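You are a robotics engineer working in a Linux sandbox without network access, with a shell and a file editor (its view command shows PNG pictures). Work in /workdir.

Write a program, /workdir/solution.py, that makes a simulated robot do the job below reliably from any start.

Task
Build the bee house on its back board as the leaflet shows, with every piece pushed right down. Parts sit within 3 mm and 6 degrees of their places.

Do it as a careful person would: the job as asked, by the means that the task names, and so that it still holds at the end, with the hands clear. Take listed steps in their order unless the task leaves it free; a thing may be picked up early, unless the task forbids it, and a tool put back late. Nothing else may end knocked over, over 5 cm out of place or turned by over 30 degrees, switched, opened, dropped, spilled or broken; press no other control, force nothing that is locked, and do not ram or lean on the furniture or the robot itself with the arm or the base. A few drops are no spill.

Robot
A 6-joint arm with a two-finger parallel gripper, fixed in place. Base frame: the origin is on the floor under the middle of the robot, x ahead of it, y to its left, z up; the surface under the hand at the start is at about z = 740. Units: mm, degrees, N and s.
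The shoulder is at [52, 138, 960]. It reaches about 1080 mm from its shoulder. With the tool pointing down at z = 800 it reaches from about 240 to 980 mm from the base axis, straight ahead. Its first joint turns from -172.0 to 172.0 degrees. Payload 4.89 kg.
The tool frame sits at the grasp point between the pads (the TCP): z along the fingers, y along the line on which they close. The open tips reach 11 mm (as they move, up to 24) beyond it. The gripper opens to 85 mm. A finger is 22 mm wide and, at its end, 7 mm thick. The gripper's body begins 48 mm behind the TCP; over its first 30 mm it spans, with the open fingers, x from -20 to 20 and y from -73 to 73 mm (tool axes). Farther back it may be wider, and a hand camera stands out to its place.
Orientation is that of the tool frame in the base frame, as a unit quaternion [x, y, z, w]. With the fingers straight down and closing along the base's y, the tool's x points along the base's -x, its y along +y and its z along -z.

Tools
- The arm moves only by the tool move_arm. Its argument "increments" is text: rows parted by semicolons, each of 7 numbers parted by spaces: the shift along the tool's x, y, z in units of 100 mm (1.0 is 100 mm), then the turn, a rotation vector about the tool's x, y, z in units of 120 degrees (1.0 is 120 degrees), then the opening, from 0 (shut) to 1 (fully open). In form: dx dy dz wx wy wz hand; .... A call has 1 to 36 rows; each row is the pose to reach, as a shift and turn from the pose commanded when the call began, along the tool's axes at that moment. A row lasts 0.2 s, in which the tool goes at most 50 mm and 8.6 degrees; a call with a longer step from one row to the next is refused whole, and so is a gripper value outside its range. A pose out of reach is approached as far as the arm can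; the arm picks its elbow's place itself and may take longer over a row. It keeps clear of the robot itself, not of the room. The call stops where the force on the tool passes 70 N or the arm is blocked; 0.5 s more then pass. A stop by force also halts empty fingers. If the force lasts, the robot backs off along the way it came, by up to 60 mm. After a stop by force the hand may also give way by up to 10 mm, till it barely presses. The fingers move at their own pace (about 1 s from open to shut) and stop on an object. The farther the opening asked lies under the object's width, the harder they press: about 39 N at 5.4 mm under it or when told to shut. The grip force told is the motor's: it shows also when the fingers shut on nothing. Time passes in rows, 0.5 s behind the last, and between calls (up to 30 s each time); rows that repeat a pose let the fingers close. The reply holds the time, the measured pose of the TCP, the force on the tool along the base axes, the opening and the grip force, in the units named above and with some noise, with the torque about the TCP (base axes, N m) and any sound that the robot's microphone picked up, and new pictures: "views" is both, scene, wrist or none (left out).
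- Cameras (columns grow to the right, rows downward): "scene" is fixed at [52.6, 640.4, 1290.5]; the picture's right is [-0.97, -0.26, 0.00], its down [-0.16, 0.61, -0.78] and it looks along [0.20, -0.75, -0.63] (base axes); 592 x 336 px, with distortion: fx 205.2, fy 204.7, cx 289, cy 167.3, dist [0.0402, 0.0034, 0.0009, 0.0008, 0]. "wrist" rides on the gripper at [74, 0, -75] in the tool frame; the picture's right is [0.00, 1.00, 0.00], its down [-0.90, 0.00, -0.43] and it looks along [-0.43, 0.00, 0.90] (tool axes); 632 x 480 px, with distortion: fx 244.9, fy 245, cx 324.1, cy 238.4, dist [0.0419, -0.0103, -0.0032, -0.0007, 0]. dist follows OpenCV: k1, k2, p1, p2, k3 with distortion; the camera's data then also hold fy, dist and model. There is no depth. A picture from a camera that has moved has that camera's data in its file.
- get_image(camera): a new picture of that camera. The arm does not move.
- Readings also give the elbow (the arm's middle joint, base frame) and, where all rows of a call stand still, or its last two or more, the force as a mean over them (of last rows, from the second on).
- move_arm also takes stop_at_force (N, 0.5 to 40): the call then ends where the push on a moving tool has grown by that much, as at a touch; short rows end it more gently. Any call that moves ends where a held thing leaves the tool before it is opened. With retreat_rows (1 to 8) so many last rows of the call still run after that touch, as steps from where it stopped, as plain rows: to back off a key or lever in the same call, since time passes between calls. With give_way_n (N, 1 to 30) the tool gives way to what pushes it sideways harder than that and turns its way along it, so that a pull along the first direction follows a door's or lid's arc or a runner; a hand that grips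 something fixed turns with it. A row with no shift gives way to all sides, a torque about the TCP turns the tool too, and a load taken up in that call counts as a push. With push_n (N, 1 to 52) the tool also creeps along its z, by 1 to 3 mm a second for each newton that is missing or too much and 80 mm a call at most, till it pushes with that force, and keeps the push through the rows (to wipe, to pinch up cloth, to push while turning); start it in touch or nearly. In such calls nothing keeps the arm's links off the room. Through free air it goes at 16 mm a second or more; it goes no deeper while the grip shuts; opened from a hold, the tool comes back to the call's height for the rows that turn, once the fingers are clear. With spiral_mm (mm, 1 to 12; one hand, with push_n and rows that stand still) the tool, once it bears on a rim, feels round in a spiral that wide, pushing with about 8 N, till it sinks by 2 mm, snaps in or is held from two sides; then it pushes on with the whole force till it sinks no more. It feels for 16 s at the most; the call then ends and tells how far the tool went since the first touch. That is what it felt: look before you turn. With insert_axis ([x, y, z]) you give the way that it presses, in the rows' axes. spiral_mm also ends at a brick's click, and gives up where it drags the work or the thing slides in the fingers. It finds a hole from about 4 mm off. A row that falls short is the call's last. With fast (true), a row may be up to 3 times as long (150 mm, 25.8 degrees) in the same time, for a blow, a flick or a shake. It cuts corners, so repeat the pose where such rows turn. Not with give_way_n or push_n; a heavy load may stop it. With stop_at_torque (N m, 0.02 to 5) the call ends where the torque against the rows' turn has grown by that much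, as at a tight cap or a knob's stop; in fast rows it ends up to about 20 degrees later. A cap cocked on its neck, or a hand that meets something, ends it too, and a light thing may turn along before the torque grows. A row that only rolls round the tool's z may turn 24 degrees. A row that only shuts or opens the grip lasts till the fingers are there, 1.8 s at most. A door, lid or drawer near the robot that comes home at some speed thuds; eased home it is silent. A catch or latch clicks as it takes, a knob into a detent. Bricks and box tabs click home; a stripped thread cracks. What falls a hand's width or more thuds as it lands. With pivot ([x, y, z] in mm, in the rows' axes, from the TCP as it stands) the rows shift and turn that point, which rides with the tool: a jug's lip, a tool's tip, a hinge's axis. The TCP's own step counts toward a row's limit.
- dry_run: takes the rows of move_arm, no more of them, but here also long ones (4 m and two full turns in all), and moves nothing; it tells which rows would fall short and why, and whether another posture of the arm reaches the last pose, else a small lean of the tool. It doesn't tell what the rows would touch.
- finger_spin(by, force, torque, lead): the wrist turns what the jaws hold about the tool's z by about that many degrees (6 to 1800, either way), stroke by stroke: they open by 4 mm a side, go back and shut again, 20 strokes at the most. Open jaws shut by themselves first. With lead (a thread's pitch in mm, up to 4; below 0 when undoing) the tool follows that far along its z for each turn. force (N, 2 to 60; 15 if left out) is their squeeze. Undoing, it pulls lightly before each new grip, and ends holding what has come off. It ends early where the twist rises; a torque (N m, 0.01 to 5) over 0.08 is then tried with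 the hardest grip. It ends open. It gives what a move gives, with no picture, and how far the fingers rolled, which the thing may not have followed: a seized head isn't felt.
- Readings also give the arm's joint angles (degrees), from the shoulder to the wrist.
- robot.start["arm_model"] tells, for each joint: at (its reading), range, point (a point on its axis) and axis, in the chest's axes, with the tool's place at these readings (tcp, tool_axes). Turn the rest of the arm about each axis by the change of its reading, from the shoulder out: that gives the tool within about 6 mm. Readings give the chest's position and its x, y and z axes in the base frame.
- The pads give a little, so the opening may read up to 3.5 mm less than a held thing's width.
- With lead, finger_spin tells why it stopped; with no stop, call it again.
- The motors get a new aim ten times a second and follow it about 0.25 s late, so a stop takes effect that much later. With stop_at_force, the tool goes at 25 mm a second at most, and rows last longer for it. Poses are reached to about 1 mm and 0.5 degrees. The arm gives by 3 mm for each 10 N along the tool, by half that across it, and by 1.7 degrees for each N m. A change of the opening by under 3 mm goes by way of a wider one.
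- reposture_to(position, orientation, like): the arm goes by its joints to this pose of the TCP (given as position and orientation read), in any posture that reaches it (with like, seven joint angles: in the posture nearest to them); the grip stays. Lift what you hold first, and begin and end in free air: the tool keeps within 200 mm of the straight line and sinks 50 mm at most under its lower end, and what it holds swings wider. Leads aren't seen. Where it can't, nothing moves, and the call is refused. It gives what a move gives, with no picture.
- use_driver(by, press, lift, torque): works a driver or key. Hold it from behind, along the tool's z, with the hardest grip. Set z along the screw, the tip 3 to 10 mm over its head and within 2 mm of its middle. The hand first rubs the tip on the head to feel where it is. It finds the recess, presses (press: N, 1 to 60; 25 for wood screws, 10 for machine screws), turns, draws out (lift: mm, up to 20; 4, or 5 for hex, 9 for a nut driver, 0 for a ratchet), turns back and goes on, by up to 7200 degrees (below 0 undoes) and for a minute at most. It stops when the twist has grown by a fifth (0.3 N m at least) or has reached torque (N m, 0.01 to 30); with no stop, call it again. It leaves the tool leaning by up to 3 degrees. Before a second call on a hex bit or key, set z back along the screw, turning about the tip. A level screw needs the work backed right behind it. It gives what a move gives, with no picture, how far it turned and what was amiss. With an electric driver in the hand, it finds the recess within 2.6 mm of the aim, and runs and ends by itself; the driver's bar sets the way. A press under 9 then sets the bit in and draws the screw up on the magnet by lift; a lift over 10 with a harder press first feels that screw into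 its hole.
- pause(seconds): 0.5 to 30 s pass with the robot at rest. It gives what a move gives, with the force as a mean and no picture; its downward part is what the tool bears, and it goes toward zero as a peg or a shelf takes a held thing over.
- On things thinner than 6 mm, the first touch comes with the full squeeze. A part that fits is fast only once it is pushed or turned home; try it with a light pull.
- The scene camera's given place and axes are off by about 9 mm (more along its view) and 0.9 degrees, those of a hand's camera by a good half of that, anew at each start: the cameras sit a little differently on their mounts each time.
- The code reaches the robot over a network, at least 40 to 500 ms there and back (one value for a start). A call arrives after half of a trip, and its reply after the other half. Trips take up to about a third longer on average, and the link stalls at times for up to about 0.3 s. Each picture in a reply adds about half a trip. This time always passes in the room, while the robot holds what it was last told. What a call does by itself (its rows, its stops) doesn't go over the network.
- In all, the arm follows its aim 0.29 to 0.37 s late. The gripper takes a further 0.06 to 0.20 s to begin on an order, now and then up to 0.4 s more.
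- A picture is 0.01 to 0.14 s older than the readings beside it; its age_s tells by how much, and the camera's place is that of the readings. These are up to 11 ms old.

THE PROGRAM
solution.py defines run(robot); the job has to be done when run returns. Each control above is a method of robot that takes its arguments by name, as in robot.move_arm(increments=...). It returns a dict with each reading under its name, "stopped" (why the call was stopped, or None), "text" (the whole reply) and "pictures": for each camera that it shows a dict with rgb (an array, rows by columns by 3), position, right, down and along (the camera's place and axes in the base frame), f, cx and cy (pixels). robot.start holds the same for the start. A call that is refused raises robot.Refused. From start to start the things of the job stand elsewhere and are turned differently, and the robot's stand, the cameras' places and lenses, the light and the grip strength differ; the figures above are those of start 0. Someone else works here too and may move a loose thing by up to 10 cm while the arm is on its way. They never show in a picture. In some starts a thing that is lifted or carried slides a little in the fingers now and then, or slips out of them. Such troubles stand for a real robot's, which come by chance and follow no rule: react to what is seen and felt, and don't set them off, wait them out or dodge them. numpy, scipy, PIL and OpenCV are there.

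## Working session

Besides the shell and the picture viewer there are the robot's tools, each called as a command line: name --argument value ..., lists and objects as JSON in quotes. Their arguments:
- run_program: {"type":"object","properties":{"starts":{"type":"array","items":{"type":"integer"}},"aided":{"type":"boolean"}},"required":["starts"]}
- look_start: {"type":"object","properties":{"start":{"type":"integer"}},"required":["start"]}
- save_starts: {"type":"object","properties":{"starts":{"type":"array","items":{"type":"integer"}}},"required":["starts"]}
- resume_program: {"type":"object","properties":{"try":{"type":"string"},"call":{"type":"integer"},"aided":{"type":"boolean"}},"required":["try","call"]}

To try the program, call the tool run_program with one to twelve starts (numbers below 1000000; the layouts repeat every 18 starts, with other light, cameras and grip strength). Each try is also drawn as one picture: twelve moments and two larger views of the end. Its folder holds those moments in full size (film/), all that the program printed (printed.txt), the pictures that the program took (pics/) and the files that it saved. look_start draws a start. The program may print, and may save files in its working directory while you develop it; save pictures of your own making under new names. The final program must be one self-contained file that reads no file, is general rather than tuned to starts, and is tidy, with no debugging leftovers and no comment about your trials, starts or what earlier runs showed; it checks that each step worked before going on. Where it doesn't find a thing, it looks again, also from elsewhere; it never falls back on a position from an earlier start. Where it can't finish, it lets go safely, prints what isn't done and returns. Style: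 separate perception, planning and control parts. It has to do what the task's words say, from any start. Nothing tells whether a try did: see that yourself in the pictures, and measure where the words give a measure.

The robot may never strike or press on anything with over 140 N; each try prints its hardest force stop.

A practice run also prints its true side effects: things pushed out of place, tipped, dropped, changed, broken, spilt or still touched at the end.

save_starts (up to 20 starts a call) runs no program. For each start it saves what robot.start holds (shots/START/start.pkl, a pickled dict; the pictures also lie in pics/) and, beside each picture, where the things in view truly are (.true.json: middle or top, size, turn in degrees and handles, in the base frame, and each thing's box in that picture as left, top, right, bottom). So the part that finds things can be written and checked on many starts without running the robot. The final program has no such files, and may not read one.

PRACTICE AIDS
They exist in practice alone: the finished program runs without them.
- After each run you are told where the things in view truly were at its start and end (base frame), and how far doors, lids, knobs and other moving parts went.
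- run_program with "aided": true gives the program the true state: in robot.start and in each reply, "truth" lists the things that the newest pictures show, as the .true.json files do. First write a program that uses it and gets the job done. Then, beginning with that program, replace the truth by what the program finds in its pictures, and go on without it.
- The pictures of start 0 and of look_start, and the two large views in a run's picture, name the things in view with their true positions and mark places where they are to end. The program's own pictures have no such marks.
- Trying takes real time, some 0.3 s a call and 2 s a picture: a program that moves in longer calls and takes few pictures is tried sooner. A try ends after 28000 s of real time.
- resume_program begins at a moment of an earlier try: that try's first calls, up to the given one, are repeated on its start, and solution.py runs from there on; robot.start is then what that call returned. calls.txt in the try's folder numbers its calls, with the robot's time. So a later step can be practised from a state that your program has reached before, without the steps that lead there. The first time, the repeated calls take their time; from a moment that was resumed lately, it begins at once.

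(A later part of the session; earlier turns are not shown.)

```bash
cd /workdir; cat src/40_plan.py
```

```text
# ======================================================================================
# Planning
# ======================================================================================

DOWN = np.diag([-1.0, 1.0, -1.0])       # the tool pointing down, with the camera on the robot's side
ARM_AXIS = np.array([60.0, 0.0, 960.0])  # the first joint's axis, at the height of the shoulder
ARM_OFFSET, ARM_LENGTH, WRIST_LINK, HAND_LENGTH = 134.4, 817.0, 100.0, 242.0
MOST_LEAN = 60.0
ROOMY = 4.0                             # a clearance that needs no improving
ALIKE = np.array([0.3, 0.3, 0.3, 8])    # how far the columns of two like poses may differ


def arm_bearing(position, approach):
    """The first joint's angle for a tool at this position whose z is approach."""
    wrist = position - HAND_LENGTH * approach - ARM_AXIS
    return np.degrees(np.arctan2(wrist[1], wrist[0]) - np.arcsin(min(ARM_OFFSET / np.hypot(*wrist[:2]), 1)))


def arm_posture(tool):
    """How far the arm is stretched (mm), and the last joint's angle."""
    across = turn(UP, arm_bearing(tool[:3, 3], tool[:3, 2]))[:, 1]
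    link = unit(np.cross(across, tool[:3, 2]))
    forearm_end = tool[:3, 3] - HAND_LENGTH * tool[:3, 2] + WRIST_LINK * link - ARM_AXIS - ARM_OFFSET * across
    return np.linalg.norm(forearm_end), np.degrees(np.arctan2(-link @ tool[:3, 1], link @ tool[:3, 0]))


def reachable(tool, margin=8.0):
    stretch, roll = arm_posture(tool)
    return 150 < stretch < ARM_LENGTH - margin and abs(roll) < 165


def lean_of(tool):
    return angle_between(tool[:3, 2], -UP)


def tool_pose(position, yaw=0.0, lean=(0, 0, 0)):
    """The tool pointing down, turned by yaw and then leant by a rotation vector."""
    return pose(turn(lean, 1) @ turn(UP, yaw) @ DOWN, position)


def line(start, goal, stride, swing=7.5):
    """Evenly spaced poses from start to goal, rolling the way that the last joint allows."""
    def settings(tool):
        lean = unit(np.cross(-UP, tool[:3, 2])) * lean_of(tool)
        yaw = yaw_of(turn(lean, -1) @ tool[:3, :3] @ DOWN)
        return np.r_[tool[:3, 3], lean, wrap(arm_bearing(tool[:3, 3], tool[:3, 2]) - yaw)]

    def between(share):
        now = first + share * (last - first)
        return tool_pose(now[:3], arm_bearing(now[:3], turn(now[3:6], 1) @ -UP) - now[6], now[3:6])

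    first, last = settings(start), settings(goal)
    for count in itertools.count(max(1, int(np.ceil(np.linalg.norm((last - first)[:3]) / stride)))):
        poses = [between(share) for share in np.linspace(0, 1, count + 1)]
        if all(np.linalg.norm(rotation_vector(a[:3, :3].T @ b[:3, :3])) < swing for a, b in zip(poses, poses[1:])):
            return poses[1:]


def clearance(points, solids, table, enough=ROOMY):
    """The least distance, up to enough, from the points to the solids and the table."""
    least = min(enough, points[:, 2].min() - table)
    low, high = points.min(axis=0), points.max(axis=0)
    for solid in solids:
        if np.linalg.norm(solid.centre - np.clip(solid.centre, low, high)) < solid.radius + least:
            near = points[np.abs(points - solid.centre).max(axis=1) < solid.radius + enough]
            least = min(least, solid.distance(near).min(initial=enough))
    return least


def hand_clearance(tool, gap, solids, table, enough=ROOMY):
    return clearance(apply(tool, hand_points(round(gap))), solids, table, enough)


def raised(tool, load, height):
    """The tool's pose, raised till no point of the hand or the load (tool frame) is under the height."""
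    lowest = apply(tool, np.vstack([hand_points(0)[::7], load]))[:, 2].min()
    return shifted(tool, max(height - lowest, 0) * UP)


def route(start, goal, load, scene, stride):
    """Poses that lead from start to goal over everything on the table and round the leaflet."""
    def eased(poses):
        return poses[:-1] + line(([start] + poses)[-2], poses[-1], 14)

    ceiling = scene.ceiling
    tall = solids_of(body for body in scene.fixtures if body.shape is LEAFLET)
    points = np.vstack([hand_points(FULL_GAP)[::3], load])
    first, last = raised(start, load, ceiling), raised(goal, load, ceiling)
    for back in range(0, 301, 50):
        corners = [first, *(shifted(end, (-back, 0, 0)) for end in (first, last) if back), last]
        across = [raised(tool, load, ceiling) for a, b in zip(corners, corners[1:]) for tool in line(a, b, stride)]
        room = [clearance(apply(tool, points), tall, -np.inf, 20) for tool in [first, last] + across]
        if min(room) >= min(room[:2]) - 1:
            break
    rise = line(start, first, 12) + [first] if first[2, 3] > start[2, 3] + 5 else []
    return eased(rise + across) + (line(last, goal, 12) if last[2, 3] > goal[2, 3] else [])


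def viewpoint(target, distance, scene, load, yaw=0.0, pitch=0.0):
    """A pose in reach, pitched further forward if need be, from which the camera sees the target."""
    outward = turn(UP, arm_bearing(target, -UP))
    sight = np.array([76.0, 0, -80]) + distance * unit(np.array([-0.22, 0, 1]))
    tall = solids_of(body for body in scene.fixtures if body.shape is LEAFLET)
    for more in range(0, 51, 5):
        axes = turn(outward[:, 1], -more) @ turn(UP, yaw) @ turn((0, 1, 0), -pitch) @ DOWN
        tool = raised(pose(axes, target - axes @ sight), load, scene.ceiling)
        if reachable(tool) and hand_clearance(tool, FULL_GAP, tall, scene.table, 15) >= 15:
            return tool
    return None


# A grasp: the tool's pose in the piece's frame before and after the fingers close, and the width between them.
Grasp = collections.namedtuple("Grasp", "take hold width cost")
# A release: the pose that the piece goes to, how far over it the fingers let go, and their opening there.
Release = collections.namedtuple("Release", "goal short gap cost")
Transfer = collections.namedtuple("Transfer", "piece grasp gap release cost")
# A drag: the tool's pose in the piece's frame, with the shut fingers on its top, and the shift to be made.
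Drag = collections.namedtuple("Drag", "piece touch shift cost")


def closing_lines(piece):
    """The directions, level enough, along which the fingers can close on a piece, with its width there."""
    shape, axes = piece.shape, piece.frame[:3, :3].T
    if shape in ROUND and abs(axes[2, 2]) > 0.9:
        lines = [(turn(axes[2], yaw) @ axes[0], shape.width) for yaw in range(0, 180, 15)]
    elif shape in ROUND:
        lines = [(unit(np.cross(axes[2], UP)), shape.width), (axes[2], shape.height)][:1 if shape is CONE else 2]
    else:
        lines = zip(axes, (shape.length, shape.width, shape.height))
    return [(sign * axis, width) for axis, width in lines for sign in (1, -1) if abs(axis[2]) < 0.72 and width < 65]


def grasps_on(piece, leans=(0,), tips=(0,)):
    """Grasps from above, the best first.

    Leans are the hand's turns about the line of closing. Tips are its turns across that line, which
    the piece follows as the fingers close.
    """
    shape, axes, to_piece, grasps = piece.shape, piece.frame[:3, :3].T, inverse(piece.frame), []
    for closing, width in closing_lines(piece):
        # Across the line of closing, the piece's own axes: the one nearer to level, and the one nearer to up.
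        endwise = abs(axes[2] @ closing) > 0.5
        first = axes[2] if not endwise else unit(np.cross(closing, UP)) if shape in ROUND else axes[0]
        level, up = sorted((first, np.cross(first, closing)), key=lambda axis: abs(axis[2]))
        up = up * np.sign(up[2])
        long, tall = np.ptp(piece.hull() @ np.c_[level, up], axis=0) / 2
        if shape is CONE:
            spots = [(apply(piece.frame, shape.ball[0]) + rise * up, 0.1 * abs(rise)) for rise in (0, 3)]
        else:
            depths = (15, 10, 6) if tall > 20 else (tall - 2, tall - 5, tall - 8)
            reach = max(long - 10, 0) * (shape not in ROUND or abs(axes[2] @ level) > 0.9)
            shifts = [(shift, 0.02 * abs(shift) + (shift / 40) ** 2)
                      for shift in np.linspace(-reach, reach, 2 * int(np.ceil(reach / 9)) + 1)]
            shifts += [(side * (reach + 5), shifts[0][1] + 3) for side in (-1, 1)]
            spots = [(piece.middle + shift * level + (tall - depth) * up, cost + 0.1 * (depths[0] - depth))
                     for shift, cost in shifts for depth in depths]
        for lean, tip, (spot, cost) in itertools.product(leans, tips, spots):
            approach = turn(closing, lean) @ -up
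            hold = pose(np.c_[np.cross(closing, approach), closing, approach],
                        spot - (finger_tip(width) - 8) * approach)
            grasps.append(Grasp(to_piece @ about(spot, turn(level, tip)) @ hold, to_piece @ hold, width,
                                cost + 0.05 * abs(lean)))
    return sorted(grasps, key=lambda grasp: grasp.cost)


def awkwardness(tool):
    """A small cost that keeps the camera on the robot's side of the hand."""
    return 0.6 * (1 + tool[..., 0, 0])


def best_opening(tool, width, spares, solids, table, wanted):
    """Of the spare openings (each with its cost), the best for the hand at this pose: its cost and gap."""
    if lean_of(tool) > MOST_LEAN or not (reachable(tool) and reachable(shifted(tool, 85 * UP), 2)):
        return np.inf, None
    if hand_clearance(tool, width, (), table) < 1:
        return np.inf, None
    options = []
    for spare, cost in spares:
        gap = min(width + spare, FULL_GAP)
        room = hand_clearance(tool, gap, solids, table, wanted)
        options.append((cost + 0.5 * (wanted - room) ** 2 if room > 0.5 else np.inf, gap))
        if room >= wanted:
            break
    return min(options)


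class Destination:
    """The poses at one of which a piece is to be let go. On pegs it may be let go a little short."""

    def __init__(self, goals, solids, table, most_lean, shorts=(0,)):
        self.goals, self.solids, self.table = np.array(goals), solids, table
        self.most_lean, self.shorts, self.openings = most_lean, shorts, {}

    @classmethod
    def in_house(cls, step, piece, scene, most_lean):
        goals = [scene.place(step) @ twin for twin in twins(step.shape)]
        return cls(goals, solids_of(scene.bodies, piece), scene.table, most_lean,
                   (0, 0.35 * step.entry, 0.65 * step.entry))

    @classmethod
    def on_table(cls, spot, piece, scene, turns):
        """Poses at a spot from which the piece stands after so many turns in the hand."""
        shape, solids = piece.shape, solids_of(scene.bodies, piece)
        rests = [rest @ twin for rest in resting_poses(shape) if turns_needed(shape, rest) == turns
                 for twin in twins(shape) if shape not in ROUND or twin[0, 0] > 0.99]
        if shape in ROUND:      # it keeps the same side up, however it has rolled
            rests = [rest @ pose(turn(UP, yaw_of(rest[2:0:-1].T) - yaw_of(piece.frame[2:0:-1].T))) for rest in rests]
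        goals = [flat_pose(*spot, yaw) @ rest for rest in rests for yaw in range(0, 360, 30)]
        if turns:               # the next turn is easiest across the arm
            outward = unit(spot - ARM_AXIS)
            goals = [goal for goal in goals if abs(goal[:2, 2 if turns == 1 else 0] @ outward[:2]) < 0.5]
        goals = [goal for goal in goals if clearance(Body(shape, goal).hull(), solids, -np.inf, 15) >= 15]
        return cls(np.reshape(goals, (-1, 4, 4)), solids, scene.table, MOST_LEAN)

    def costs(self, hold):
        puts = self.goals @ hold
        upright = (-puts[:, 2, 2] > np.cos(np.radians(self.most_lean))) & (np.abs(puts[:, 2, 1]) < 0.15)
        return np.where(upright, awkwardness(puts), np.inf)

    def release(self, hold, width, limit=np.inf):
        """The best release, of those that cost less than the limit, for a tool at this pose in the piece's frame."""
        best, costs = None, self.costs(hold)
        for short, index in itertools.product(self.shorts, np.argsort(costs)[:24]):
            cost = costs[index] + 0.08 * short
            if cost < limit:
                tool = shifted(self.goals[index] @ hold, short * UP)
                key = np.round(tool + 0.0123, 1).tobytes()
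                if key not in self.openings:
                    self.openings[key] = best_opening(tool, width, ((10, 0), (6, 0.3), (3.5, 0.8)),
                                                      self.solids, self.table, 2.5)
                more, gap = self.openings[key]
                if cost + more < limit:
                    limit = cost + more
                    best = Release(self.goals[index], short, gap, limit)
        return best


def plan_transfer(piece, grasps, destinations, scene):
    """The best way to take a piece and to let it go at the first of the destinations that allows it, or None."""
    solids, spares = solids_of(scene.bodies), ((24, 0), (16, 0.2), (36, 0.4), (11, 0.8), (7, 2))
    best, least, openings = None, np.inf, {}
    for destination in destinations:
        for index, grasp in enumerate(grasps):
            take = piece.frame @ grasp.take
            failures = sum(np.all(np.abs(take - bad) < ALIKE) for bad in scene.bad_takes)
            cost = grasp.cost + awkwardness(take) + 2 * failures
            if cost + destination.costs(grasp.hold).min(initial=np.inf) < least - 0.1:
                if index not in openings:
                    openings[index] = best_opening(take, grasp.width, spares, solids, scene.table, ROOMY)
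                more, gap = openings[index]
                release = cost + more < least and destination.release(grasp.hold, grasp.width, least - cost - more)
                if release:
                    least = cost + more + release.cost
                    best = Transfer(piece, grasp, gap, release, least)
        if best:
            break
    return best


def cheapest(plans):
    """The first of the plans that leaves little to wish for, or else the best; None if there is none."""
    best = None
    for plan in filter(None, plans):
        best = plan if best is None or plan.cost < best.cost else best
        if best.cost < 0.7:
            break
    return best


def free_spots(piece, scene, avoid=()):
    """Roomy places on the table, well within reach, the best for the piece first."""
    outline = cv2.convexHull(np.array(scene.trodden, np.float32))[:, 0].astype(float)
    spots = np.mgrid[300:900:25, -700:900:25, 0:1].reshape(3, -1).T + 0.0
    stretch = np.linalg.norm(spots[:, :2] - ARM_AXIS[:2], axis=1)
    spots = spots[(stretch > 380) & (stretch < 780) & (Solid.prism(outline, -99, 99).distance(spots) < -10)]
    spots[:, 2] = scene.table
    room = np.min([np.linalg.norm(spots[:, :2] - spot[:2], axis=1) for spot in [*avoid, *scene.bad_spots]]
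                  + [solid.distance(np.c_[spots[:, :2], np.full(len(spots), min(solid.centre[2], scene.table + 30))])
                     for solid in solids_of(scene.bodies, piece)], axis=0)
    costs = np.linalg.norm(spots - piece.middle, axis=1) + 8 * np.maximum(piece.shape.length / 2 + 60 - room, 0)
    return spots[np.argsort(costs)[:24:4]]


def plan_fitting(piece, step, scene, leans=(0,)):
    """The best way to put a piece straight into the house, or None."""
    if turns_needed(piece.shape, piece.frame):
        return None
    destination = Destination.in_house(step, piece, scene, max(leans) + 4)
    return plan_transfer(piece, grasps_on(piece, leans), [destination], scene)


def plan_staging(piece, scene, avoid):
    """The best way to set a piece down in the open, as near to standing as can be, or None."""
    spots = free_spots(piece, scene, avoid + [piece.middle])[:3]
    destinations = [Destination.on_table(spot, piece, scene, turns)
                    for turns in range(turns_needed(piece.shape, piece.frame) + 1) for spot in spots]
    far = np.linalg.norm((piece.middle - ARM_AXIS)[:2]) > 850
    for tip in range(0, 46 if far else 1, 9):
        grasps = grasps_on(piece, (*range(-50, 51, 10), -45, 45), {-tip, tip})
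        grasps = [grasp for grasp in grasps if reachable(piece.frame @ grasp.take)]
        plan = plan_transfer(piece, grasps, destinations, scene)
        if plan:
            return plan
    return None


def plan_rearranging(pieces, scene):
    """A move of one of the pieces, or else of a close neighbour, that makes it easier to take; or None."""
    points, avoid = np.vstack([piece.hull() for piece in pieces]), [piece.middle for piece in pieces]
    room = {body: clearance(points, body.solids(), -np.inf, 30) for body in scene.loose if body not in pieces}
    neighbours = sorted((body for body in room if room[body] < 30), key=room.get)
    return next(filter(None, (plan_staging(piece, scene, avoid) for piece in pieces + neighbours)), None)


def plan_drag(piece, scene):
    """The best way to pull a piece that cannot be grasped towards the open, or None."""
    others = [body for body in scene.bodies if body is not piece]
    solids, points = solids_of(others), piece.hull()
    column = piece.middle + np.arange(80, -1, -1.0)[:, None] * UP
    top = column[np.argmax(np.min([solid.distance(column) for solid in piece.solids()], axis=0) <= 0)]
    outward = turn(UP, arm_bearing(top, -UP))
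    tools = [pose(turn(outward[:, 1], -lean) @ turn(UP, yaw) @ DOWN, top) @ pose(None, -finger_tip(0) * UP)
             for lean in (0, 15, 30, 45) for yaw in (0, 45, -45, 90, -90)]
    cramped, drags = min(separation(piece, others), 1) - 1.5, []
    for way, length in itertools.product(np.c_[ring(1, 24), np.zeros(24)], (70, 40)):
        shifts = [share * length * way for share in (0, 0.2, 0.5, 1)]
        if all(separation(Body(piece.shape, shifted(piece.frame, shift)), others) > cramped for shift in shifts):
            room = np.min([solid.distance(points + shifts[-1]) for solid in solids], axis=0).clip(0, 30).mean()
            toppling = max(1.5 - np.ptp(points @ way) / np.ptp(points[:, 2]), 0)
            drags.append((15 * toppling - room + 2 * way @ outward[:, 0], shifts))
    for cost, shifts in sorted(drags, key=lambda drag: drag[0]):
        for tool in tools:
            if all(reachable(shifted(tool, shift)) and hand_clearance(shifted(tool, shift), 0, solids, scene.table) > 1
                   for shift in shifts + [60 * UP]):
                return Drag(piece, inverse(piece.frame) @ tool, shifts[-1], cost)
    return None
```

```bash
cd /workdir; cat src/00_head.py src/35_scene.py; cat dev/trace.py dev/drop.py
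```

```text
"""Builds the bee house on its back board, step by step as the leaflet shows.

Parts of the program:
  kit         the shapes of the pieces and their places in the house
  perception  wrist pictures, edge fitting, camera calibration, finding things
  planning    reach, clearance of the hand, grasps, free places on the table
  control     arm motions
  job         the leaflet's steps, each with its check and its recovery

Lengths are in mm, angles in degrees, forces in N. A pose is a 4 x 4 matrix.
"""
import collections
import functools
import itertools

import cv2
import numpy as np
from scipy import fft, ndimage
from scipy.spatial.transform import Rotation

UP = np.array([0.0, 0.0, 1.0])


# ======================================================================================
# Geometry
# ======================================================================================

def unit(v):
    return v / (np.linalg.norm(v, axis=-1, keepdims=True) + 1e-12)


def wrap(angle, period=360.0):
    return (angle + period / 2) % period - period / 2


def turn(axis, angle):
    return cv2.Rodrigues(np.radians(np.asarray(axis, float) * angle))[0]


def pose(rotation=None, position=(0, 0, 0)):
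    result = np.eye(4)
    if rotation is not None:
        result[:3, :3] = rotation
    result[:3, 3] = position
    return result


def flat_pose(x, y, z, yaw=0.0):
    return pose(turn(UP, yaw), (x, y, z))


def inverse(frame):
    return pose(frame[:3, :3].T, -frame[:3, :3].T @ frame[:3, 3])


def apply(frame, points):
    return np.asarray(points, float) @ frame[:3, :3].T + frame[:3, 3]


def shifted(frame, offset):
    return pose(frame[:3, :3], frame[:3, 3] + offset)


def about(pivot, rotation):
    """The motion that turns about a point."""
    return pose(rotation, pivot - rotation @ pivot)


def yaw_of(frame):
    return np.degrees(np.arctan2(frame[1, 0], frame[0, 0]))


def angle_between(a, b):
    return np.degrees(np.arccos(np.clip(np.dot(unit(a), unit(b)), -1, 1)))


def rotation_vector(rotation):
    return Rotation.from_matrix(rotation).as_rotvec(degrees=True)


def rectangle(length, width, x=0.0, y=0.0):
    return np.array([(-1, -1), (1, -1), (1, 1), (-1, 1)]) * (length / 2, width / 2) + (x, y)


def ring(radius, count, x=0.0, y=0.0):
    angles = np.arange(count) * 2 * np.pi / count
    return np.c_[x + radius * np.cos(angles), y + radius * np.sin(angles)]


def lattice(xs, ys, zs):
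    return np.array(list(itertools.product(xs, ys, zs)), float)


class Solid:
    """A convex body, as the planes that bound it, and a ball that holds it."""

    def __init__(self, normals, offsets, centre, radius):
        self.normals, self.offsets, self.centre, self.radius = normals, offsets, centre, radius

    @classmethod
    def prism(cls, outline, bottom, top):
        sides = np.roll(outline, -1, axis=0) - outline
        normals = unit(np.c_[sides[:, 1], -sides[:, 0]])
        middle = outline.mean(axis=0)
        radius = np.hypot(np.linalg.norm(outline - middle, axis=1).max(), (top - bottom) / 2)
        return cls(np.vstack([np.c_[normals, np.zeros(len(normals))], UP, -UP]),
                   np.r_[(normals * outline).sum(axis=1), top, -bottom],
                   np.r_[middle, (bottom + top) / 2], radius)

    def moved(self, frame):
        normals = self.normals @ frame[:3, :3].T
        return Solid(normals, self.offsets + normals @ frame[:3, 3], apply(frame, self.centre), self.radius)

    def distance(self, points):
        """A lower bound of each point's distance; negative inside."""
        return (points @ self.normals.T - self.offsets).max(axis=-1)

    def hides(self, points, eye, margin):
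        """Tells for each point whether the solid, grown by margin, lies between it and the eye."""
        outside = points @ self.normals.T - self.offsets - margin
        rate = (eye - points) @ self.normals.T
        with np.errstate(divide="ignore", invalid="ignore"):
            crossing = -outside / rate
        enters = np.where(rate < 0, crossing, 0).max(axis=1)
        leaves = np.where(rate > 0, crossing, 1).min(axis=1)
        return np.maximum(enters, 0) < np.minimum(leaves, 1)



# ======================================================================================
# Perception: what is where
# ======================================================================================

NOMINAL_TABLE = 740.0
WORKPLACE = ((280, -720), (1120, 880))
HOUSE_MATCH = 0.45

# How a fitted piece differs from its place: sideways and upward, and in its turns about z and away from z.
Error = collections.namedtuple("Error", "aside high spin tilt")


class Scene:
    """All that is known about the things on the table."""

    def __init__(self):
        self.table = NOMINAL_TABLE
        self.back = None
        self.fitted = {}        # by step name, the pieces that are in the house
        self.loose = []
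        self.fixtures = []      # the rack and the leaflet
        self.tints = {}         # by shape
        self.trodden = []       # places where things have stood, and where there is table therefore
        self.bad_spots = []     # places where nothing could be put down
        self.bad_takes = []     # poses of the tool at which a piece could not be taken

    @property
    def house(self):
        return [self.back, *self.fitted.values()]

    @property
    def bodies(self):
        return self.house + self.loose + self.fixtures if self.back else []

    @property
    def ceiling(self):
        """A height at which the hand and its load pass over everything but the leaflet."""
        return max([self.table + HOUSE_HEIGHT] + [body.hull()[:, 2].max() for body in self.loose]) + 30

    def carrier(self, step):
        return next(body for body in self.house if body.shape is step.carrier)

    def place(self, step):
        return self.carrier(step).frame @ step.place

    def error(self, step, piece=None):
        piece = piece or self.fitted[step.name]
        seen = Body(step.shape, inverse(self.place(step)) @ piece.frame)
        off, tilt = seen.middle - step.shape.height / 2 * UP, angle_between(seen.frame[:3, 2], UP)
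        spin = wrap(yaw_of(seen.frame), step.shape.symmetry) if step.shape.symmetry else 0.0
        return Error(np.hypot(*off[:2]), off[2], abs(spin), abs(wrap(tilt, 180)) if step.shape in REVERSIBLE else tilt)

    def in_the_way(self, body, step):
        """Tells whether a loose piece rests on the house, leans over it, or stands where the step's piece goes."""
        points = apply(inverse(self.back.frame), body.hull()) * (1, 1, 0) + UP
        return BACK.solids[0].distance(points).min() < 0 or separation(body, [Body(step.shape, self.place(step))]) < 3

    def missing(self, held=None):
        """How many pieces of each shape are not accounted for."""
        counts = collections.Counter(PIECES)
        counts.subtract(body.shape for body in self.bodies + [held] if body)
        return +counts

    def hiding_places(self):
        """A few places that, between them, are near all that a lost piece may have fallen on."""
        places = []
        for body in self.bodies:
            if body.shape is not LEAFLET and all(np.linalg.norm(body.middle - place) > 140 for place in places):
                places.append(body.middle)
        return places

    def find_back_board(self, views):
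        found = find_standing(views, Patch(*WORKPLACE), self.table, {BACK: 1}, least=0.2)
        self.back = found[0] if found else None
        return self.back

    def calibrate(self, views):
        """Fits the camera's mount and the table's height to views of the back board from all round."""
        for reach in (10, 6, 4):
            fit(views, [self.back], reaches=(reach, reach, 4, 3, 2, 2), calibrate=True)
        self.table = self.back.frame[2, 3]
        return self.back.quality > 0.72

    def find_all(self, views):
        found = find_standing(views, Patch(*WORKPLACE), self.table, {**PIECES, RACK: 1}, [self.back])
        self.loose = [body for body in found if body.shape is not RACK]
        self.fixtures = [body for body in found if body.shape is RACK]
        self.fixtures += filter(None, [find_leaflet(views, self.back, self.table)])
        self.trodden = [body.middle[:2] for body in found + [self.back]]
        self.tints = {body.shape: tint_of(views_of(views, body), body, found) for body in self.loose
                      if body.shape is not LOG}

    def shows(self, views, body, also=(), freedom=ON_TABLE, least=GOOD_MATCH, evidence=0):
        """Tells whether the views show a body about where it is known to be; if so, refines its pose."""
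        trial = Body(body.shape, body.frame)
        others = [other for other in self.bodies + list(also) if other is not body]
        if fit(views, [trial], others, freedom) <= least and body.shape is LOG:
            fit_piece(views, trial, others, freedom)
        body.evidence, body.quality = trial.evidence, trial.quality
        if trial.quality > least and trial.evidence > evidence:
            body.frame = trial.frame
        return trial.quality > least

    def gone(self, views, body):
        """Tells whether the views should show a body clearly, and don't."""
        solids = solids_of(self.bodies)
        edges = [each for each in (Edges(view, body, solids, 4) for view in views) if each.count]
        total = sum(each.weights.sum() for each in edges)
        near = sum(each.weights @ ((each.trust > 0) & (np.abs(each.offsets) < 2)) for each in edges)
        return total > 0.3 * body.shape.weights.sum() and near < 0.5 * total

    def match_house(self, views, motion, around, reaches=(5, 3, 2, 2)):
        """A copy of the house, moved and then fitted to the views, and how well it matches them."""
        trial = [Body(body.shape, motion @ body.frame) for body in self.house]
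        return trial, fit(views, trial, around, reaches=reaches)

    def move_house(self, trial):
        for body, found in zip(self.house, trial):
            body.frame = found.frame

    def follow_house(self, views, also=()):
        """Refines the pose of the house, and tells whether the views show it; None if it is not in them."""
        trial, quality = self.match_house(views, np.eye(4), self.loose + self.fixtures + list(also))
        if sum(body.evidence for body in trial) < 60:
            return None
        if quality > HOUSE_MATCH:
            self.move_house(trial)
        return bool(quality > HOUSE_MATCH)

    def find_house(self, views, patch, also=()):
        """Finds the house after it was moved, and tells whether it did."""
        around = [body for body in self.loose if not self.gone(views, body)] + list(also)
        home = flat_pose(0, -115, 0) @ inverse(self.back.frame)
        model = [Body(body.shape, home @ body.frame) for body in self.house]
        matches = [self.match_house(views, motion @ home, around, (6, 4, 3, 2))
                   for _, motion in Outlines(patch, views, self.table).guesses(model, 5)]
        trial, quality = max(matches, key=lambda match: match[1], default=(None, 0))
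        if quality > HOUSE_MATCH:
            self.move_house(trial)
        return bool(quality > HOUSE_MATCH)

    def looks_right(self, views, step):
        """Tells whether the views show a fitted piece in its place."""
        if not (self.follow_house(views) and self.shows(views, self.fitted[step.name], least=0.45)):
            return False
        error = self.error(step)
        return error.aside < 3 and error.spin < 4

    def find_fitted(self, views, step):
        """Finds a piece at its place, however high or turned it sits there, and tells whether it did."""
        piece = self.fitted[step.name]
        others = [body for body in self.bodies if body is not piece]
        spins = range(0, piece.shape.symmetry, 6) if piece.shape in (LOG, RIDGE) else (0,)
        frames = [self.place(step) @ pose(turn(UP, spin)) for spin in spins]
        lifts = np.arange(0, step.entry + 2, 2)[:, None] * UP
        piece.frame = best_pose(views, piece.shape, frames, others, lifts).frame
        return self.shows(views, piece, freedom=np.diag([3.0, 3, 3, 0.5, 0.5, 5]), least=0.45)

    def update(self, views, patch, held=None):
        """Checks the things that the views show, and looks in the patch for those that are missing."""
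        also = [held] if held else []
        if self.follow_house(views, also) is False:
            self.find_house(views, Patch.around(self.back.middle, 300, 2.0), also)
        for group in (self.loose, self.fixtures):
            for body in [body for body in group if body.shape is not LEAFLET and patch.holds(body.middle)]:
                if not self.shows(views_of(views, body), body, also) and body.evidence > 40:
                    group.remove(body)
        wanted = self.missing(held)
        wanted[RACK] = 1 - sum(body.shape is RACK for body in self.fixtures)
        wanted[CONE] = 0        # lying, it might pass for standing
        for body in find_standing(views, patch, self.table, +wanted, self.bodies):
            (self.fixtures if body.shape is RACK else self.loose).append(body)

    def find_strays(self, views, patch, held=None, thorough=True):
        """Looks in the patch for missing pieces that lie on the table and, if thorough, on or against other things."""
        for shape, count in self.missing(held).items():
            matches = []
            for leaning in (False, True)[:1 + thorough]:
                if sum(body.quality > SURE_MATCH for body in best_apart(matches, self.bodies, count)) < count:
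                    matches += find_fallen(views, patch, self.table, shape, self.tints.get(shape), self.bodies, leaning)
            self.loose += best_apart(matches, self.bodies, count)
        self.adopt()

    def adopt(self):
        """Counts loose pieces that have fallen into a free place of theirs as fitted."""
        for piece, step in itertools.product(list(self.loose), STEPS):
            if (piece in self.loose and piece.shape is step.shape and step.name not in self.fitted
                    and any(body.shape is step.carrier for body in self.house)):
                error = self.error(step, piece)
                if error.aside < 3 and error.spin < 4 and error.tilt < 5 and error.high < 0.45 * step.entry:
                    self.loose.remove(piece)
                    self.fitted[step.name] = piece


def measure_hold(view, shape, hold):
    """The pose of a held piece in the tool's frame, or None if the view does not tell it.

    It is sought at the expected pose first, and then wherever the piece may have slid or swung to.
    """
    def match(frame):
        piece = Body(shape, frame)
        fit([view], [piece], freedom=np.kron(np.eye(2), view.tool[:3, :3]) @ np.diag([3, 1, 3, *spin]))
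        return piece

    spin = np.array([1, 1.5, 1]) * {CONE: 0, TUBE: 1 - np.abs(hold[:3, 2])}.get(shape, 1)
    best = expected = match(view.tool @ hold)
    if expected.quality < 0.6:
        shifts = lattice(np.arange(-16, 17, 1.5), (0,), np.arange(-8, 24, 1.5)) @ view.tool[:3, :3].T
        guesses = [best_pose([view], shape, [view.tool @ about(12 * UP, turn((0, 1, 0), pitch)) @ hold], (), shifts)
                   for pitch in ((0,) if shape is CONE else range(-60, 61, 4))]
        matches = [match(guess.frame) for guess in best_first(guesses)[:8]]
        best = max(matches + [expected], key=lambda piece: piece.quality + 0.15 * (piece is expected)
                   - 0.012 * np.linalg.norm(piece.middle - expected.middle))
    return inverse(view.tool) @ best.frame if best.quality > (0.4 if best is expected else 0.6) else None


import pickle as _pk, time as _time
class _Traced:
    def __init__(s, r):
        s.r = r; s.start = r.start; s.Refused = r.Refused; s.f = open('trace.txt', 'w'); s.n = 0
        s.pk = open('log.pks', 'wb'); _pk.dump(r.start, s.pk)
    def __getattr__(s, name):
        def call(**kw):
            try: rep = getattr(s.r, name)(**kw)
            except s.Refused as e:
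                note('REFUSED', e); raise
            s.n += 1
            opts = {k: v for k, v in kw.items() if k not in ('increments', 'views', 'camera', 'insert_axis')}
            rows = kw.get('increments', '').split(';')
            extra = [l for l in rep['text'].split('\n') if l.split(':')[0] not in ('time', 'position', 'orientation', 'ft_force', 'mean force', 'ft_torque', 'finger_gap', 'grasp_force', 'joint angles', 'elbow', 'chest position', 'chest axes', "joints allow a turn about the tool's z of")]
            s.f.write(f"{s.n} t={rep.get('time')} n={len(rows)} {opts} p={rep.get('position')} F={rep.get('ft_force')} gap={rep.get('finger_gap')} g={rep.get('grasp_force')} {(rep.get('stopped') or '')[:60]} {' | '.join(e for e in extra if not e.startswith('stopped'))[:200]}\n"); s.f.flush()
            d = dict(rep); d['n'] = s.n; _pk.dump(d, s.pk); s.pk.flush()
            return rep
        return call
def note(*a):
    _T.f.write('   # ' + ' '.join(f'{x:.2f}' if isinstance(x, float) else str(x) for x in a).replace('np.float64', '') + '\n'); _T.f.flush()
_EV = []
def _event(kind, **kw):
    _EV.append(dict(kind=kind, n=_T.n, **kw)); _pk.dump(_EV, open('events.pkl', 'wb'))
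def _wrap(owner, name, before=None, after=None):
    f = owner[name] if isinstance(owner, dict) else getattr(owner, name)
    def g(*a, **k):
        b = before(*a, **k) if before else None
        r = f(*a, **k)
        if after: after(b, r, *a, **k)
        return r
    if isinstance(owner, dict): owner[name] = g
    else: setattr(owner, name, g)
def _state(sc):
    return dict(table=sc.table, back=sc.back.frame, fitted={k: b.frame for k, b in sc.fitted.items()}, loose=[(b.shape.name, b.frame) for b in sc.loose], fixtures=[(b.shape.name, b.frame) for b in sc.fixtures], trodden=sc.trodden, tints={k.name: v for k, v in sc.tints.items()})
_wrap(Setback, '__init__', lambda s, w, p: note('SETBACK', w, p))
_wrap(Builder, 'survey', None, lambda b, r, s: (note('survey', s.scene.table, s.arm.mount.correction[:3, 3], dict((k.name, n) for k, n in s.scene.missing().items()), [b.shape.name for b in s.scene.fixtures], min(b.quality for b in s.scene.loose)), _event('survey', mount=s.arm.mount.correction, scene=_state(s.scene))))
_wrap(Builder, 'advance', lambda s, st, *a: (note('=====', st.name), _event('advance', step=st.name, scene=_state(s.scene))))
_wrap(Builder, 'search', lambda s, p=None: (_event('search', place=p, scene=_state(s.scene), held=s.held and (s.held.shape.name, s.hold)), set(map(id, s.scene.loose)))[1], lambda b, r, s, p=None: note('searched', p, 'missing', dict((k.name, n) for k, n in s.scene.missing(s.held).items()), 'new', [(x.shape.name, x.middle, round(angle_between(x.frame[:3, 2], UP)), round(x.quality, 2)) for x in s.scene.loose if id(x) not in b], 'house', s.scene.back.middle))
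_wrap(Builder, 'take', lambda s, p: (note('plan', p.piece.shape.name, p.piece.middle, 'hold', p.grasp.hold[:3, 3], 'lean', lean_of(p.piece.frame @ p.grasp.take), 'gap', p.gap, 'to', p.release.goal[:3, 3], np.array(p.release[1:]), p.cost), p.piece.frame)[1],
      lambda b, r, s, p: (note('took', 'moved', (p.piece.frame - b)[:3, 3], 'q', p.piece.quality, 'miss', (s.hold - inverse(p.grasp.hold))[:3, 3]), _event('took', shape=p.piece.shape.name, hold=s.hold)))
_wrap(globals(), 'measure_hold', None, lambda b, r, v, p, h: (note('hold', *(('NOT SEEN',) if r is None else (apply(r, p.height / 2 * UP) - apply(h, p.height / 2 * UP), rotation_vector(r[:3, :3] @ h[:3, :3].T)))), _event('hold', shape=p.name, before=h, after=r)))
_wrap(Builder, 'check_house', lambda s, v, st: s.scene.place(st), lambda b, r, s, v, st: note('place', (s.scene.place(st) - b)[:3, 3], yaw_of(s.scene.place(st)) - yaw_of(b), 'carrier q', s.scene.carrier(st).quality, s.scene.carrier(st).evidence))
_wrap(Scene, 'match_house', None, lambda b, r, *a, **k: r[1] < 0.65 and note('house q', r[1], sum(x.evidence for x in r[0])))
_wrap(Builder, 'lower', None, lambda b, r, s, st, rel: note('lowered', r, (s.arm.tool - rel.goal @ inverse(s.hold))[:3, 3]))
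_wrap(Scene, 'looks_right', None, lambda b, r, s, v, st: note('after', r, np.array(s.error(st)), s.fitted[st.name].quality))
_wrap(Scene, 'find_fitted', None, lambda b, r, s, v, st: note('inspect', st.name, r, np.array(s.error(st)), s.fitted[st.name].quality))
_wrap(Scene, 'shows', None, lambda b, r, s, v, body, *a, **k: r or body.shape in (BACK, BLOCK) or note('not shown', body.shape.name, body.middle, body.quality, body.evidence))
_wrap(Builder, 'press', None, lambda b, r, s, st: note('pressed', st.name, r))
_wrap(Builder, 'set_down', lambda s, r: note('set down', r.goal[:3, 3]))
_wrap(Builder, 'drag', lambda s, p: note('DRAG', p.piece.shape.name, p.piece.middle, p.shift))
_run = run
def run(robot):
    global _T
    np.set_printoptions(precision=2, suppress=True, linewidth=200)
    _T = _Traced(robot)
    try: _run(_T); print('calls', _T.n)
    except Exception:
        import traceback; note(traceback.format_exc()); print(traceback.format_exc()[-600:])


# dev only: lets go of carried pieces at random moments
_DROP = dict(left=5, armed=False, rng=None)
_CHANCE = {'pine cone': 0.7, 'nesting block': 0.3, 'bamboo tube': 0.13, 'drilled log': 0.35, 'ridge post': 0.45}
def _arm_drop(b, r, s, p):
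    if _DROP['rng'] is None:
        _DROP['rng'] = np.random.default_rng(int(abs(s.scene.back.middle).sum() * 1000))
    upright = turns_needed(p.piece.shape, p.piece.frame) == 0
    _DROP['armed'] = _DROP['left'] > 0 and upright and _DROP['rng'].random() < _CHANCE.get(p.piece.shape.name, 0.28)
_wrap(Builder, 'take', None, _arm_drop)
def _move_arm(s, **kw):
    rows = kw['increments'].split(';')
    drop = _DROP['armed'] and len(rows) > 8 and len(kw) == 2 and float(rows[0].split()[-1]) == 0
    if drop:
        _DROP['armed'] = False; _DROP['left'] -= 1
        k = int(_DROP['rng'].integers(3, len(rows) - 1))
        rows = (rows + rows[-1:] * 8)[:k + 8]
        for i in (k, k + 1, k + 2):
            rows[i] = ' '.join(rows[i].split()[:6] + [f'{min((s.gap + 16) / 85, 1):.4f}'])
        kw['increments'] = ';'.join(rows)
        note('INJECTED DROP at row', k)
    rep = s.__getattr__('move_arm')(**kw)
    s.gap = rep['finger_gap']
    if drop: rep = dict(rep, stopped='left the tool', text=rep['text'] + ' left the tool')
    return rep
_Traced.move_arm = _move_arm
```

```bash
cd /workdir; grep -n -i "refused\|reach" runs/014_start72/trace.txt | head -20; grep -n -i "refused\|reach" runs/014_start77/trace.txt | head; tail -40 runs/014_start72/trace.txt | cut -c1-220
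```

```text
527:348 t=1085.2 n=10 {} p=[794.2, 194.8, 894.5] F=[-0.3, 0.2, 0.2] gap=79.3 g=0.1  out of reach, approached as far as the arm can: row 8 (row 8: joint 3 at its end (1 is at the shoulder); short by 9.0 mm and 4.0 degrees)
538:355 t=1102.9 n=10 {} p=[811.7, 197.4, 901.2] F=[-0.3, 0.2, 0.2] gap=79.2 g=0.0  out of reach, approached as far as the arm can: row 7 (row 7: joint 3 at its end (1 is at the shoulder); short by 15.0 mm and 7.0 degrees)
549:362 t=1120.3 n=10 {} p=[803.3, 189.3, 898.2] F=[-0.4, -0.7, 0.1] gap=79.3 g=0.0  out of reach, approached as far as the arm can: row 7 (row 7: joint 3 at its end (1 is at the shoulder); short by 9.0 mm and 3.0 degrees)
560:369 t=1137.8 n=10 {} p=[807.6, 192.0, 899.2] F=[-0.7, 0.2, -0.6] gap=79.4 g=0.2  out of reach, approached as far as the arm can: row 7 (row 7: joint 3 at its end (1 is at the shoulder); short by 13.0 mm and 5.0 degrees)
571:376 t=1155.5 n=10 {} p=[818.6, 193.8, 902.4] F=[-0.3, 0.3, 0.2] gap=79.2 g=0.1  out of reach, approached as far as the arm can: row 7 (row 7: joint 3 at its end (1 is at the shoulder); short by 19.0 mm and 7.0 degrees)
582:383 t=1173.1 n=10 {} p=[800.4, 193.0, 896.5] F=[0.0, -0.3, 0.1] gap=79.4 g=0.1  out of reach, approached as far as the arm can: row 7 (row 7: joint 3 at its end (1 is at the shoulder); short by 6.0 mm and 3.0 degrees)
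593:390 t=1191.1 n=10 {} p=[814.2, 185.9, 901.6] F=[0.1, 0.4, -0.1] gap=79.6 g=0.0  out of reach, approached as far as the arm can: row 7 (row 7: joint 3 at its end (1 is at the shoulder); short by 18.0 mm and 6.0 degrees)
604:397 t=1208.3 n=10 {} p=[831.2, 190.6, 908.8] F=[-0.7, 1.0, 0.2] gap=79.0 g=0.2  out of reach, approached as far as the arm can: row 6 (row 6: joint 3 at its end (1 is at the shoulder); short by 16.0 mm and 6.0 degrees)
615:404 t=1226.1 n=10 {} p=[812.1, 181.3, 899.9] F=[-0.4, 0.3, -0.6] gap=79.0 g=0.1  out of reach, approached as far as the arm can: row 7 (row 7: joint 3 at its end (1 is at the shoulder); short by 17.0 mm and 5.0 degrees)
626:411 t=1243.6 n=10 {} p=[811.5, 187.7, 900.4] F=[-0.1, -0.3, -1.1] gap=78.8 g=0.2  out of reach, approached as far as the arm can: row 7 (row 7: joint 3 at its end (1 is at the shoulder); short by 16.0 mm and 6.0 degrees)
226:149 t=512.8 n=11 {} p=[711.0, 311.6, 881.8] F=[-0.5, -0.2, 0.1] gap=66.8 g=0.1  out of reach, approached as far as the arm can: row 8 (row 8: joint 3 at its end (1 is at the shoulder); short by 13.0 mm and 4.0 degrees)
237:156 t=531.1 n=14 {} p=[669.2, 338.5, 871.3] F=[0.3, -0.3, 0.5] gap=67.0 g=0.1  out of reach, approached as far as the arm can: row 10 (row 10: joint 3 at its end (1 is at the shoulder); short by 7.0 mm and 3.0 degrees)
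248:163 t=549.7 n=14 {} p=[667.3, 339.3, 871.3] F=[0.1, 0.3, 0.7] gap=67.0 g=0.1  out of reach, approached as far as the arm can: row 10 (row 10: joint 3 at its end (1 is at the shoulder); short by 5.0 mm and 2.0 degrees)
259:170 t=567.0 n=10 {} p=[715.4, 322.0, 884.3] F=[-0.6, 0.2, -0.5] gap=66.7 g=0.1  out of reach, approached as far as the arm can: row 8 (row 8: joint 3 at its end (1 is at the shoulder); short by 14.0 mm and 7.0 degrees)
270:177 t=584.9 n=14 {} p=[670.4, 337.4, 871.6] F=[-0.2, -0.8, 0.5] gap=66.7 g=0.2  out of reach, approached as far as the arm can: row 10 (row 10: joint 3 at its end (1 is at the shoulder); short by 8.0 mm and 3.0 degrees)
281:184 t=603.1 n=9 {} p=[730.9, 329.8, 892.1] F=[-0.5, 0.4, -0.6] gap=66.6 g=0.0  out of reach, approached as far as the arm can: row 6 (row 6: joint 3 at its end (1 is at the shoulder); short by 6.0 mm and 4.0 degrees)
292:191 t=621.2 n=14 {} p=[667.3, 338.3, 869.2] F=[0.0, 0.5, -0.9] gap=66.7 g=0.0  out of reach, approached as far as the arm can: row 10 (row 10: joint 3 at its end (1 is at the shoulder); short by 5.0 mm and 2.0 degrees)
303:198 t=639.8 n=9 {} p=[721.9, 324.3, 888.8] F=[-0.3, -0.3, -0.2] gap=66.9 g=0.1  out of reach, approached as far as the arm can: row 7 (row 7: joint 3 at its end (1 is at the shoulder); short by 15.0 mm and 8.0 degrees)
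314:205 t=658.1 n=14 {} p=[672.5, 338.1, 872.4] F=[1.4, 0.4, 0.3] gap=66.6 g=0.1  out of reach, approached as far as the arm can: row 10 (row 10: joint 3 at its end (1 is at the shoulder); short by 10.0 mm and 4.0 degrees)
325:212 t=676.0 n=10 {} p=[719.4, 321.1, 886.9] F=[0.0, 0.5, 0.6] gap=66.6 g=0.1  out of reach, approached as far as the arm can: row 7 (row 7: joint 3 at its end (1 is at the shoulder); short by 14.0 mm and 7.0 degrees)
389 t=1186.1 n=6 {} p=[909.3, 115.8, 948.5] F=[-1.0, 0.0, 0.4] gap=85.1 g=0.1  
   # searched [800.4 193.  896.5] missing {} new [] house [720.47 171.95 749.2 ]
   # ===== right roof
   # plan roof board [742.4  179.8  822.06] hold [ 7.47 10.9  27.5 ] lean 40.04 gap 79 to [686.25 423.82 805.1 ] [ 0.   65.    0.27] 2.49
390 t=1191.1 n=10 {} p=[814.2, 185.9, 901.6] F=[0.1, 0.4, -0.1] gap=79.6 g=0.0  out of reach, approached as far as the arm can: row 7 (row 7: joint 3 at its end (1 is at the shoulder); short by 18.0 mm and 6.0 degrees)
   # SETBACK the arm was stopped on its way [814.2 185.9 901.6]
391 t=1193.5 n=8 {} p=[900.1, 244.1, 949.3] F=[0.6, -0.2, 0.9] gap=85.1 g=0.2  
392 t=1195.6 n=6 {} p=[815.8, 274.4, 948.9] F=[-0.1, 0.9, 0.4] gap=85.1 g=0.1  
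393 t=1197.7 n=6 {} p=[747.9, 217.2, 949.1] F=[0.0, 0.1, 0.8] gap=85.1 g=0.0  
394 t=1199.8 n=6 {} p=[762.8, 128.0, 949.5] F=[0.3, -1.5, -0.2] gap=85.1 g=0.0  
395 t=1201.8 n=6 {} p=[847.3, 98.2, 949.3] F=[-0.5, 0.1, 0.2] gap=85.1 g=0.1  
396 t=1203.9 n=6 {} p=[916.5, 155.9, 949.1] F=[0.2, 0.5, 0.0] gap=85.1 g=0.1  
   # searched [814.2 185.9 901.6] missing {} new [] house [720.44 172.07 749.2 ]
   # ===== right roof
   # plan roof board [742.39 180.   822.06] hold [ 7.47 10.9  27.5 ] lean 40.04 gap 79 to [686.25 423.82 805.1 ] [ 0.   65.    0.27] 2.49
397 t=1208.3 n=10 {} p=[831.2, 190.6, 908.8] F=[-0.7, 1.0, 0.2] gap=79.0 g=0.2  out of reach, approached as far as the arm can: row 6 (row 6: joint 3 at its end (1 is at the shoulder); short by 16.0 mm and 6.0 degrees)
   # SETBACK the arm was stopped on its way [831.2 190.6 908.8]
398 t=1210.8 n=8 {} p=[936.6, 187.3, 949.6] F=[-0.9, 0.4, 0.1] gap=85.3 g=0.1  
399 t=1212.8 n=6 {} p=[893.5, 290.9, 950.6] F=[-0.2, -0.1, 0.0] gap=85.3 g=0.0  
400 t=1214.9 n=6 {} p=[788.6, 293.3, 949.2] F=[1.0, -0.4, -0.2] gap=85.3 g=0.1  
401 t=1217.0 n=6 {} p=[728.7, 190.0, 949.7] F=[-0.6, 1.2, 0.1] gap=85.3 g=0.0  
402 t=1219.0 n=6 {} p=[789.5, 84.8, 949.3] F=[-0.7, 0.1, 0.5] gap=85.3 g=0.1  
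403 t=1221.1 n=6 {} p=[909.5, 86.2, 948.3] F=[0.3, -0.1, 0.9] gap=85.3 g=0.0  
   # searched [831.2 190.6 908.8] missing {} new [] house [720.39 172.08 749.2 ]
   # ===== right roof
   # plan roof board [742.52 180.22 822.06] hold [ 7.47 10.9  27.5 ] lean 40.04 gap 79 to [686.25 423.82 805.1 ] [ 0.   65.    0.27] 2.49
404 t=1226.1 n=10 {} p=[812.1, 181.3, 899.9] F=[-0.4, 0.3, -0.6] gap=79.0 g=0.1  out of reach, approached as far as the arm can: row 7 (row 7: joint 3 at its end (1 is at the shoulder); short by 17.0 mm and 5.0 degrees)
   # SETBACK the arm was stopped on its way [812.1 181.3 899.9]
405 t=1228.5 n=8 {} p=[914.5, 211.0, 948.6] F=[-1.2, -0.1, -0.8] gap=85.2 g=0.1  
406 t=1230.6 n=6 {} p=[844.9, 268.9, 948.9] F=[-0.5, 0.6, 1.0] gap=85.2 g=0.1  
407 t=1232.7 n=6 {} p=[760.7, 238.2, 949.2] F=[0.3, 0.2, 0.0] gap=85.2 g=0.1  
408 t=1234.7 n=6 {} p=[745.4, 149.6, 948.7] F=[-0.3, -0.4, -0.3] gap=85.2 g=0.1  
409 t=1236.8 n=6 {} p=[814.4, 91.9, 948.2] F=[-0.1, 0.1, -0.6] gap=85.2 g=0.0  
410 t=1238.8 n=6 {} p=[898.8, 122.7, 947.7] F=[0.8, 0.4, -0.2] gap=85.2 g=0.1  
   # searched [812.1 181.3 899.9] missing {} new [] house [720.58 172.04 749.2 ]
   # ===== right roof
   # plan roof board [742.24 179.85 822.06] hold [ 7.47 10.9  27.5 ] lean 40.04 gap 79 to [686.25 423.82 805.1 ] [ 0.   65.    0.27] 2.49
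411 t=1243.6 n=10 {} p=[811.5, 187.7, 900.4] F=[-0.1, -0.3, -1.1] gap=78.8 g=0.2  out of reach, approached as far as the arm can: row 7 (row 7: joint 3 at its end (1 is at the shoulder); short by 16.0 mm and 6.0 degrees)
   # SETBACK the arm was stopped on its way [811.5 187.7 900.4]
412 t=1247.3 n=13 {} p=[429.4, 99.8, 1001.4] F=[0.4, 0.0, -1.1] gap=84.9 g=0.0  
```

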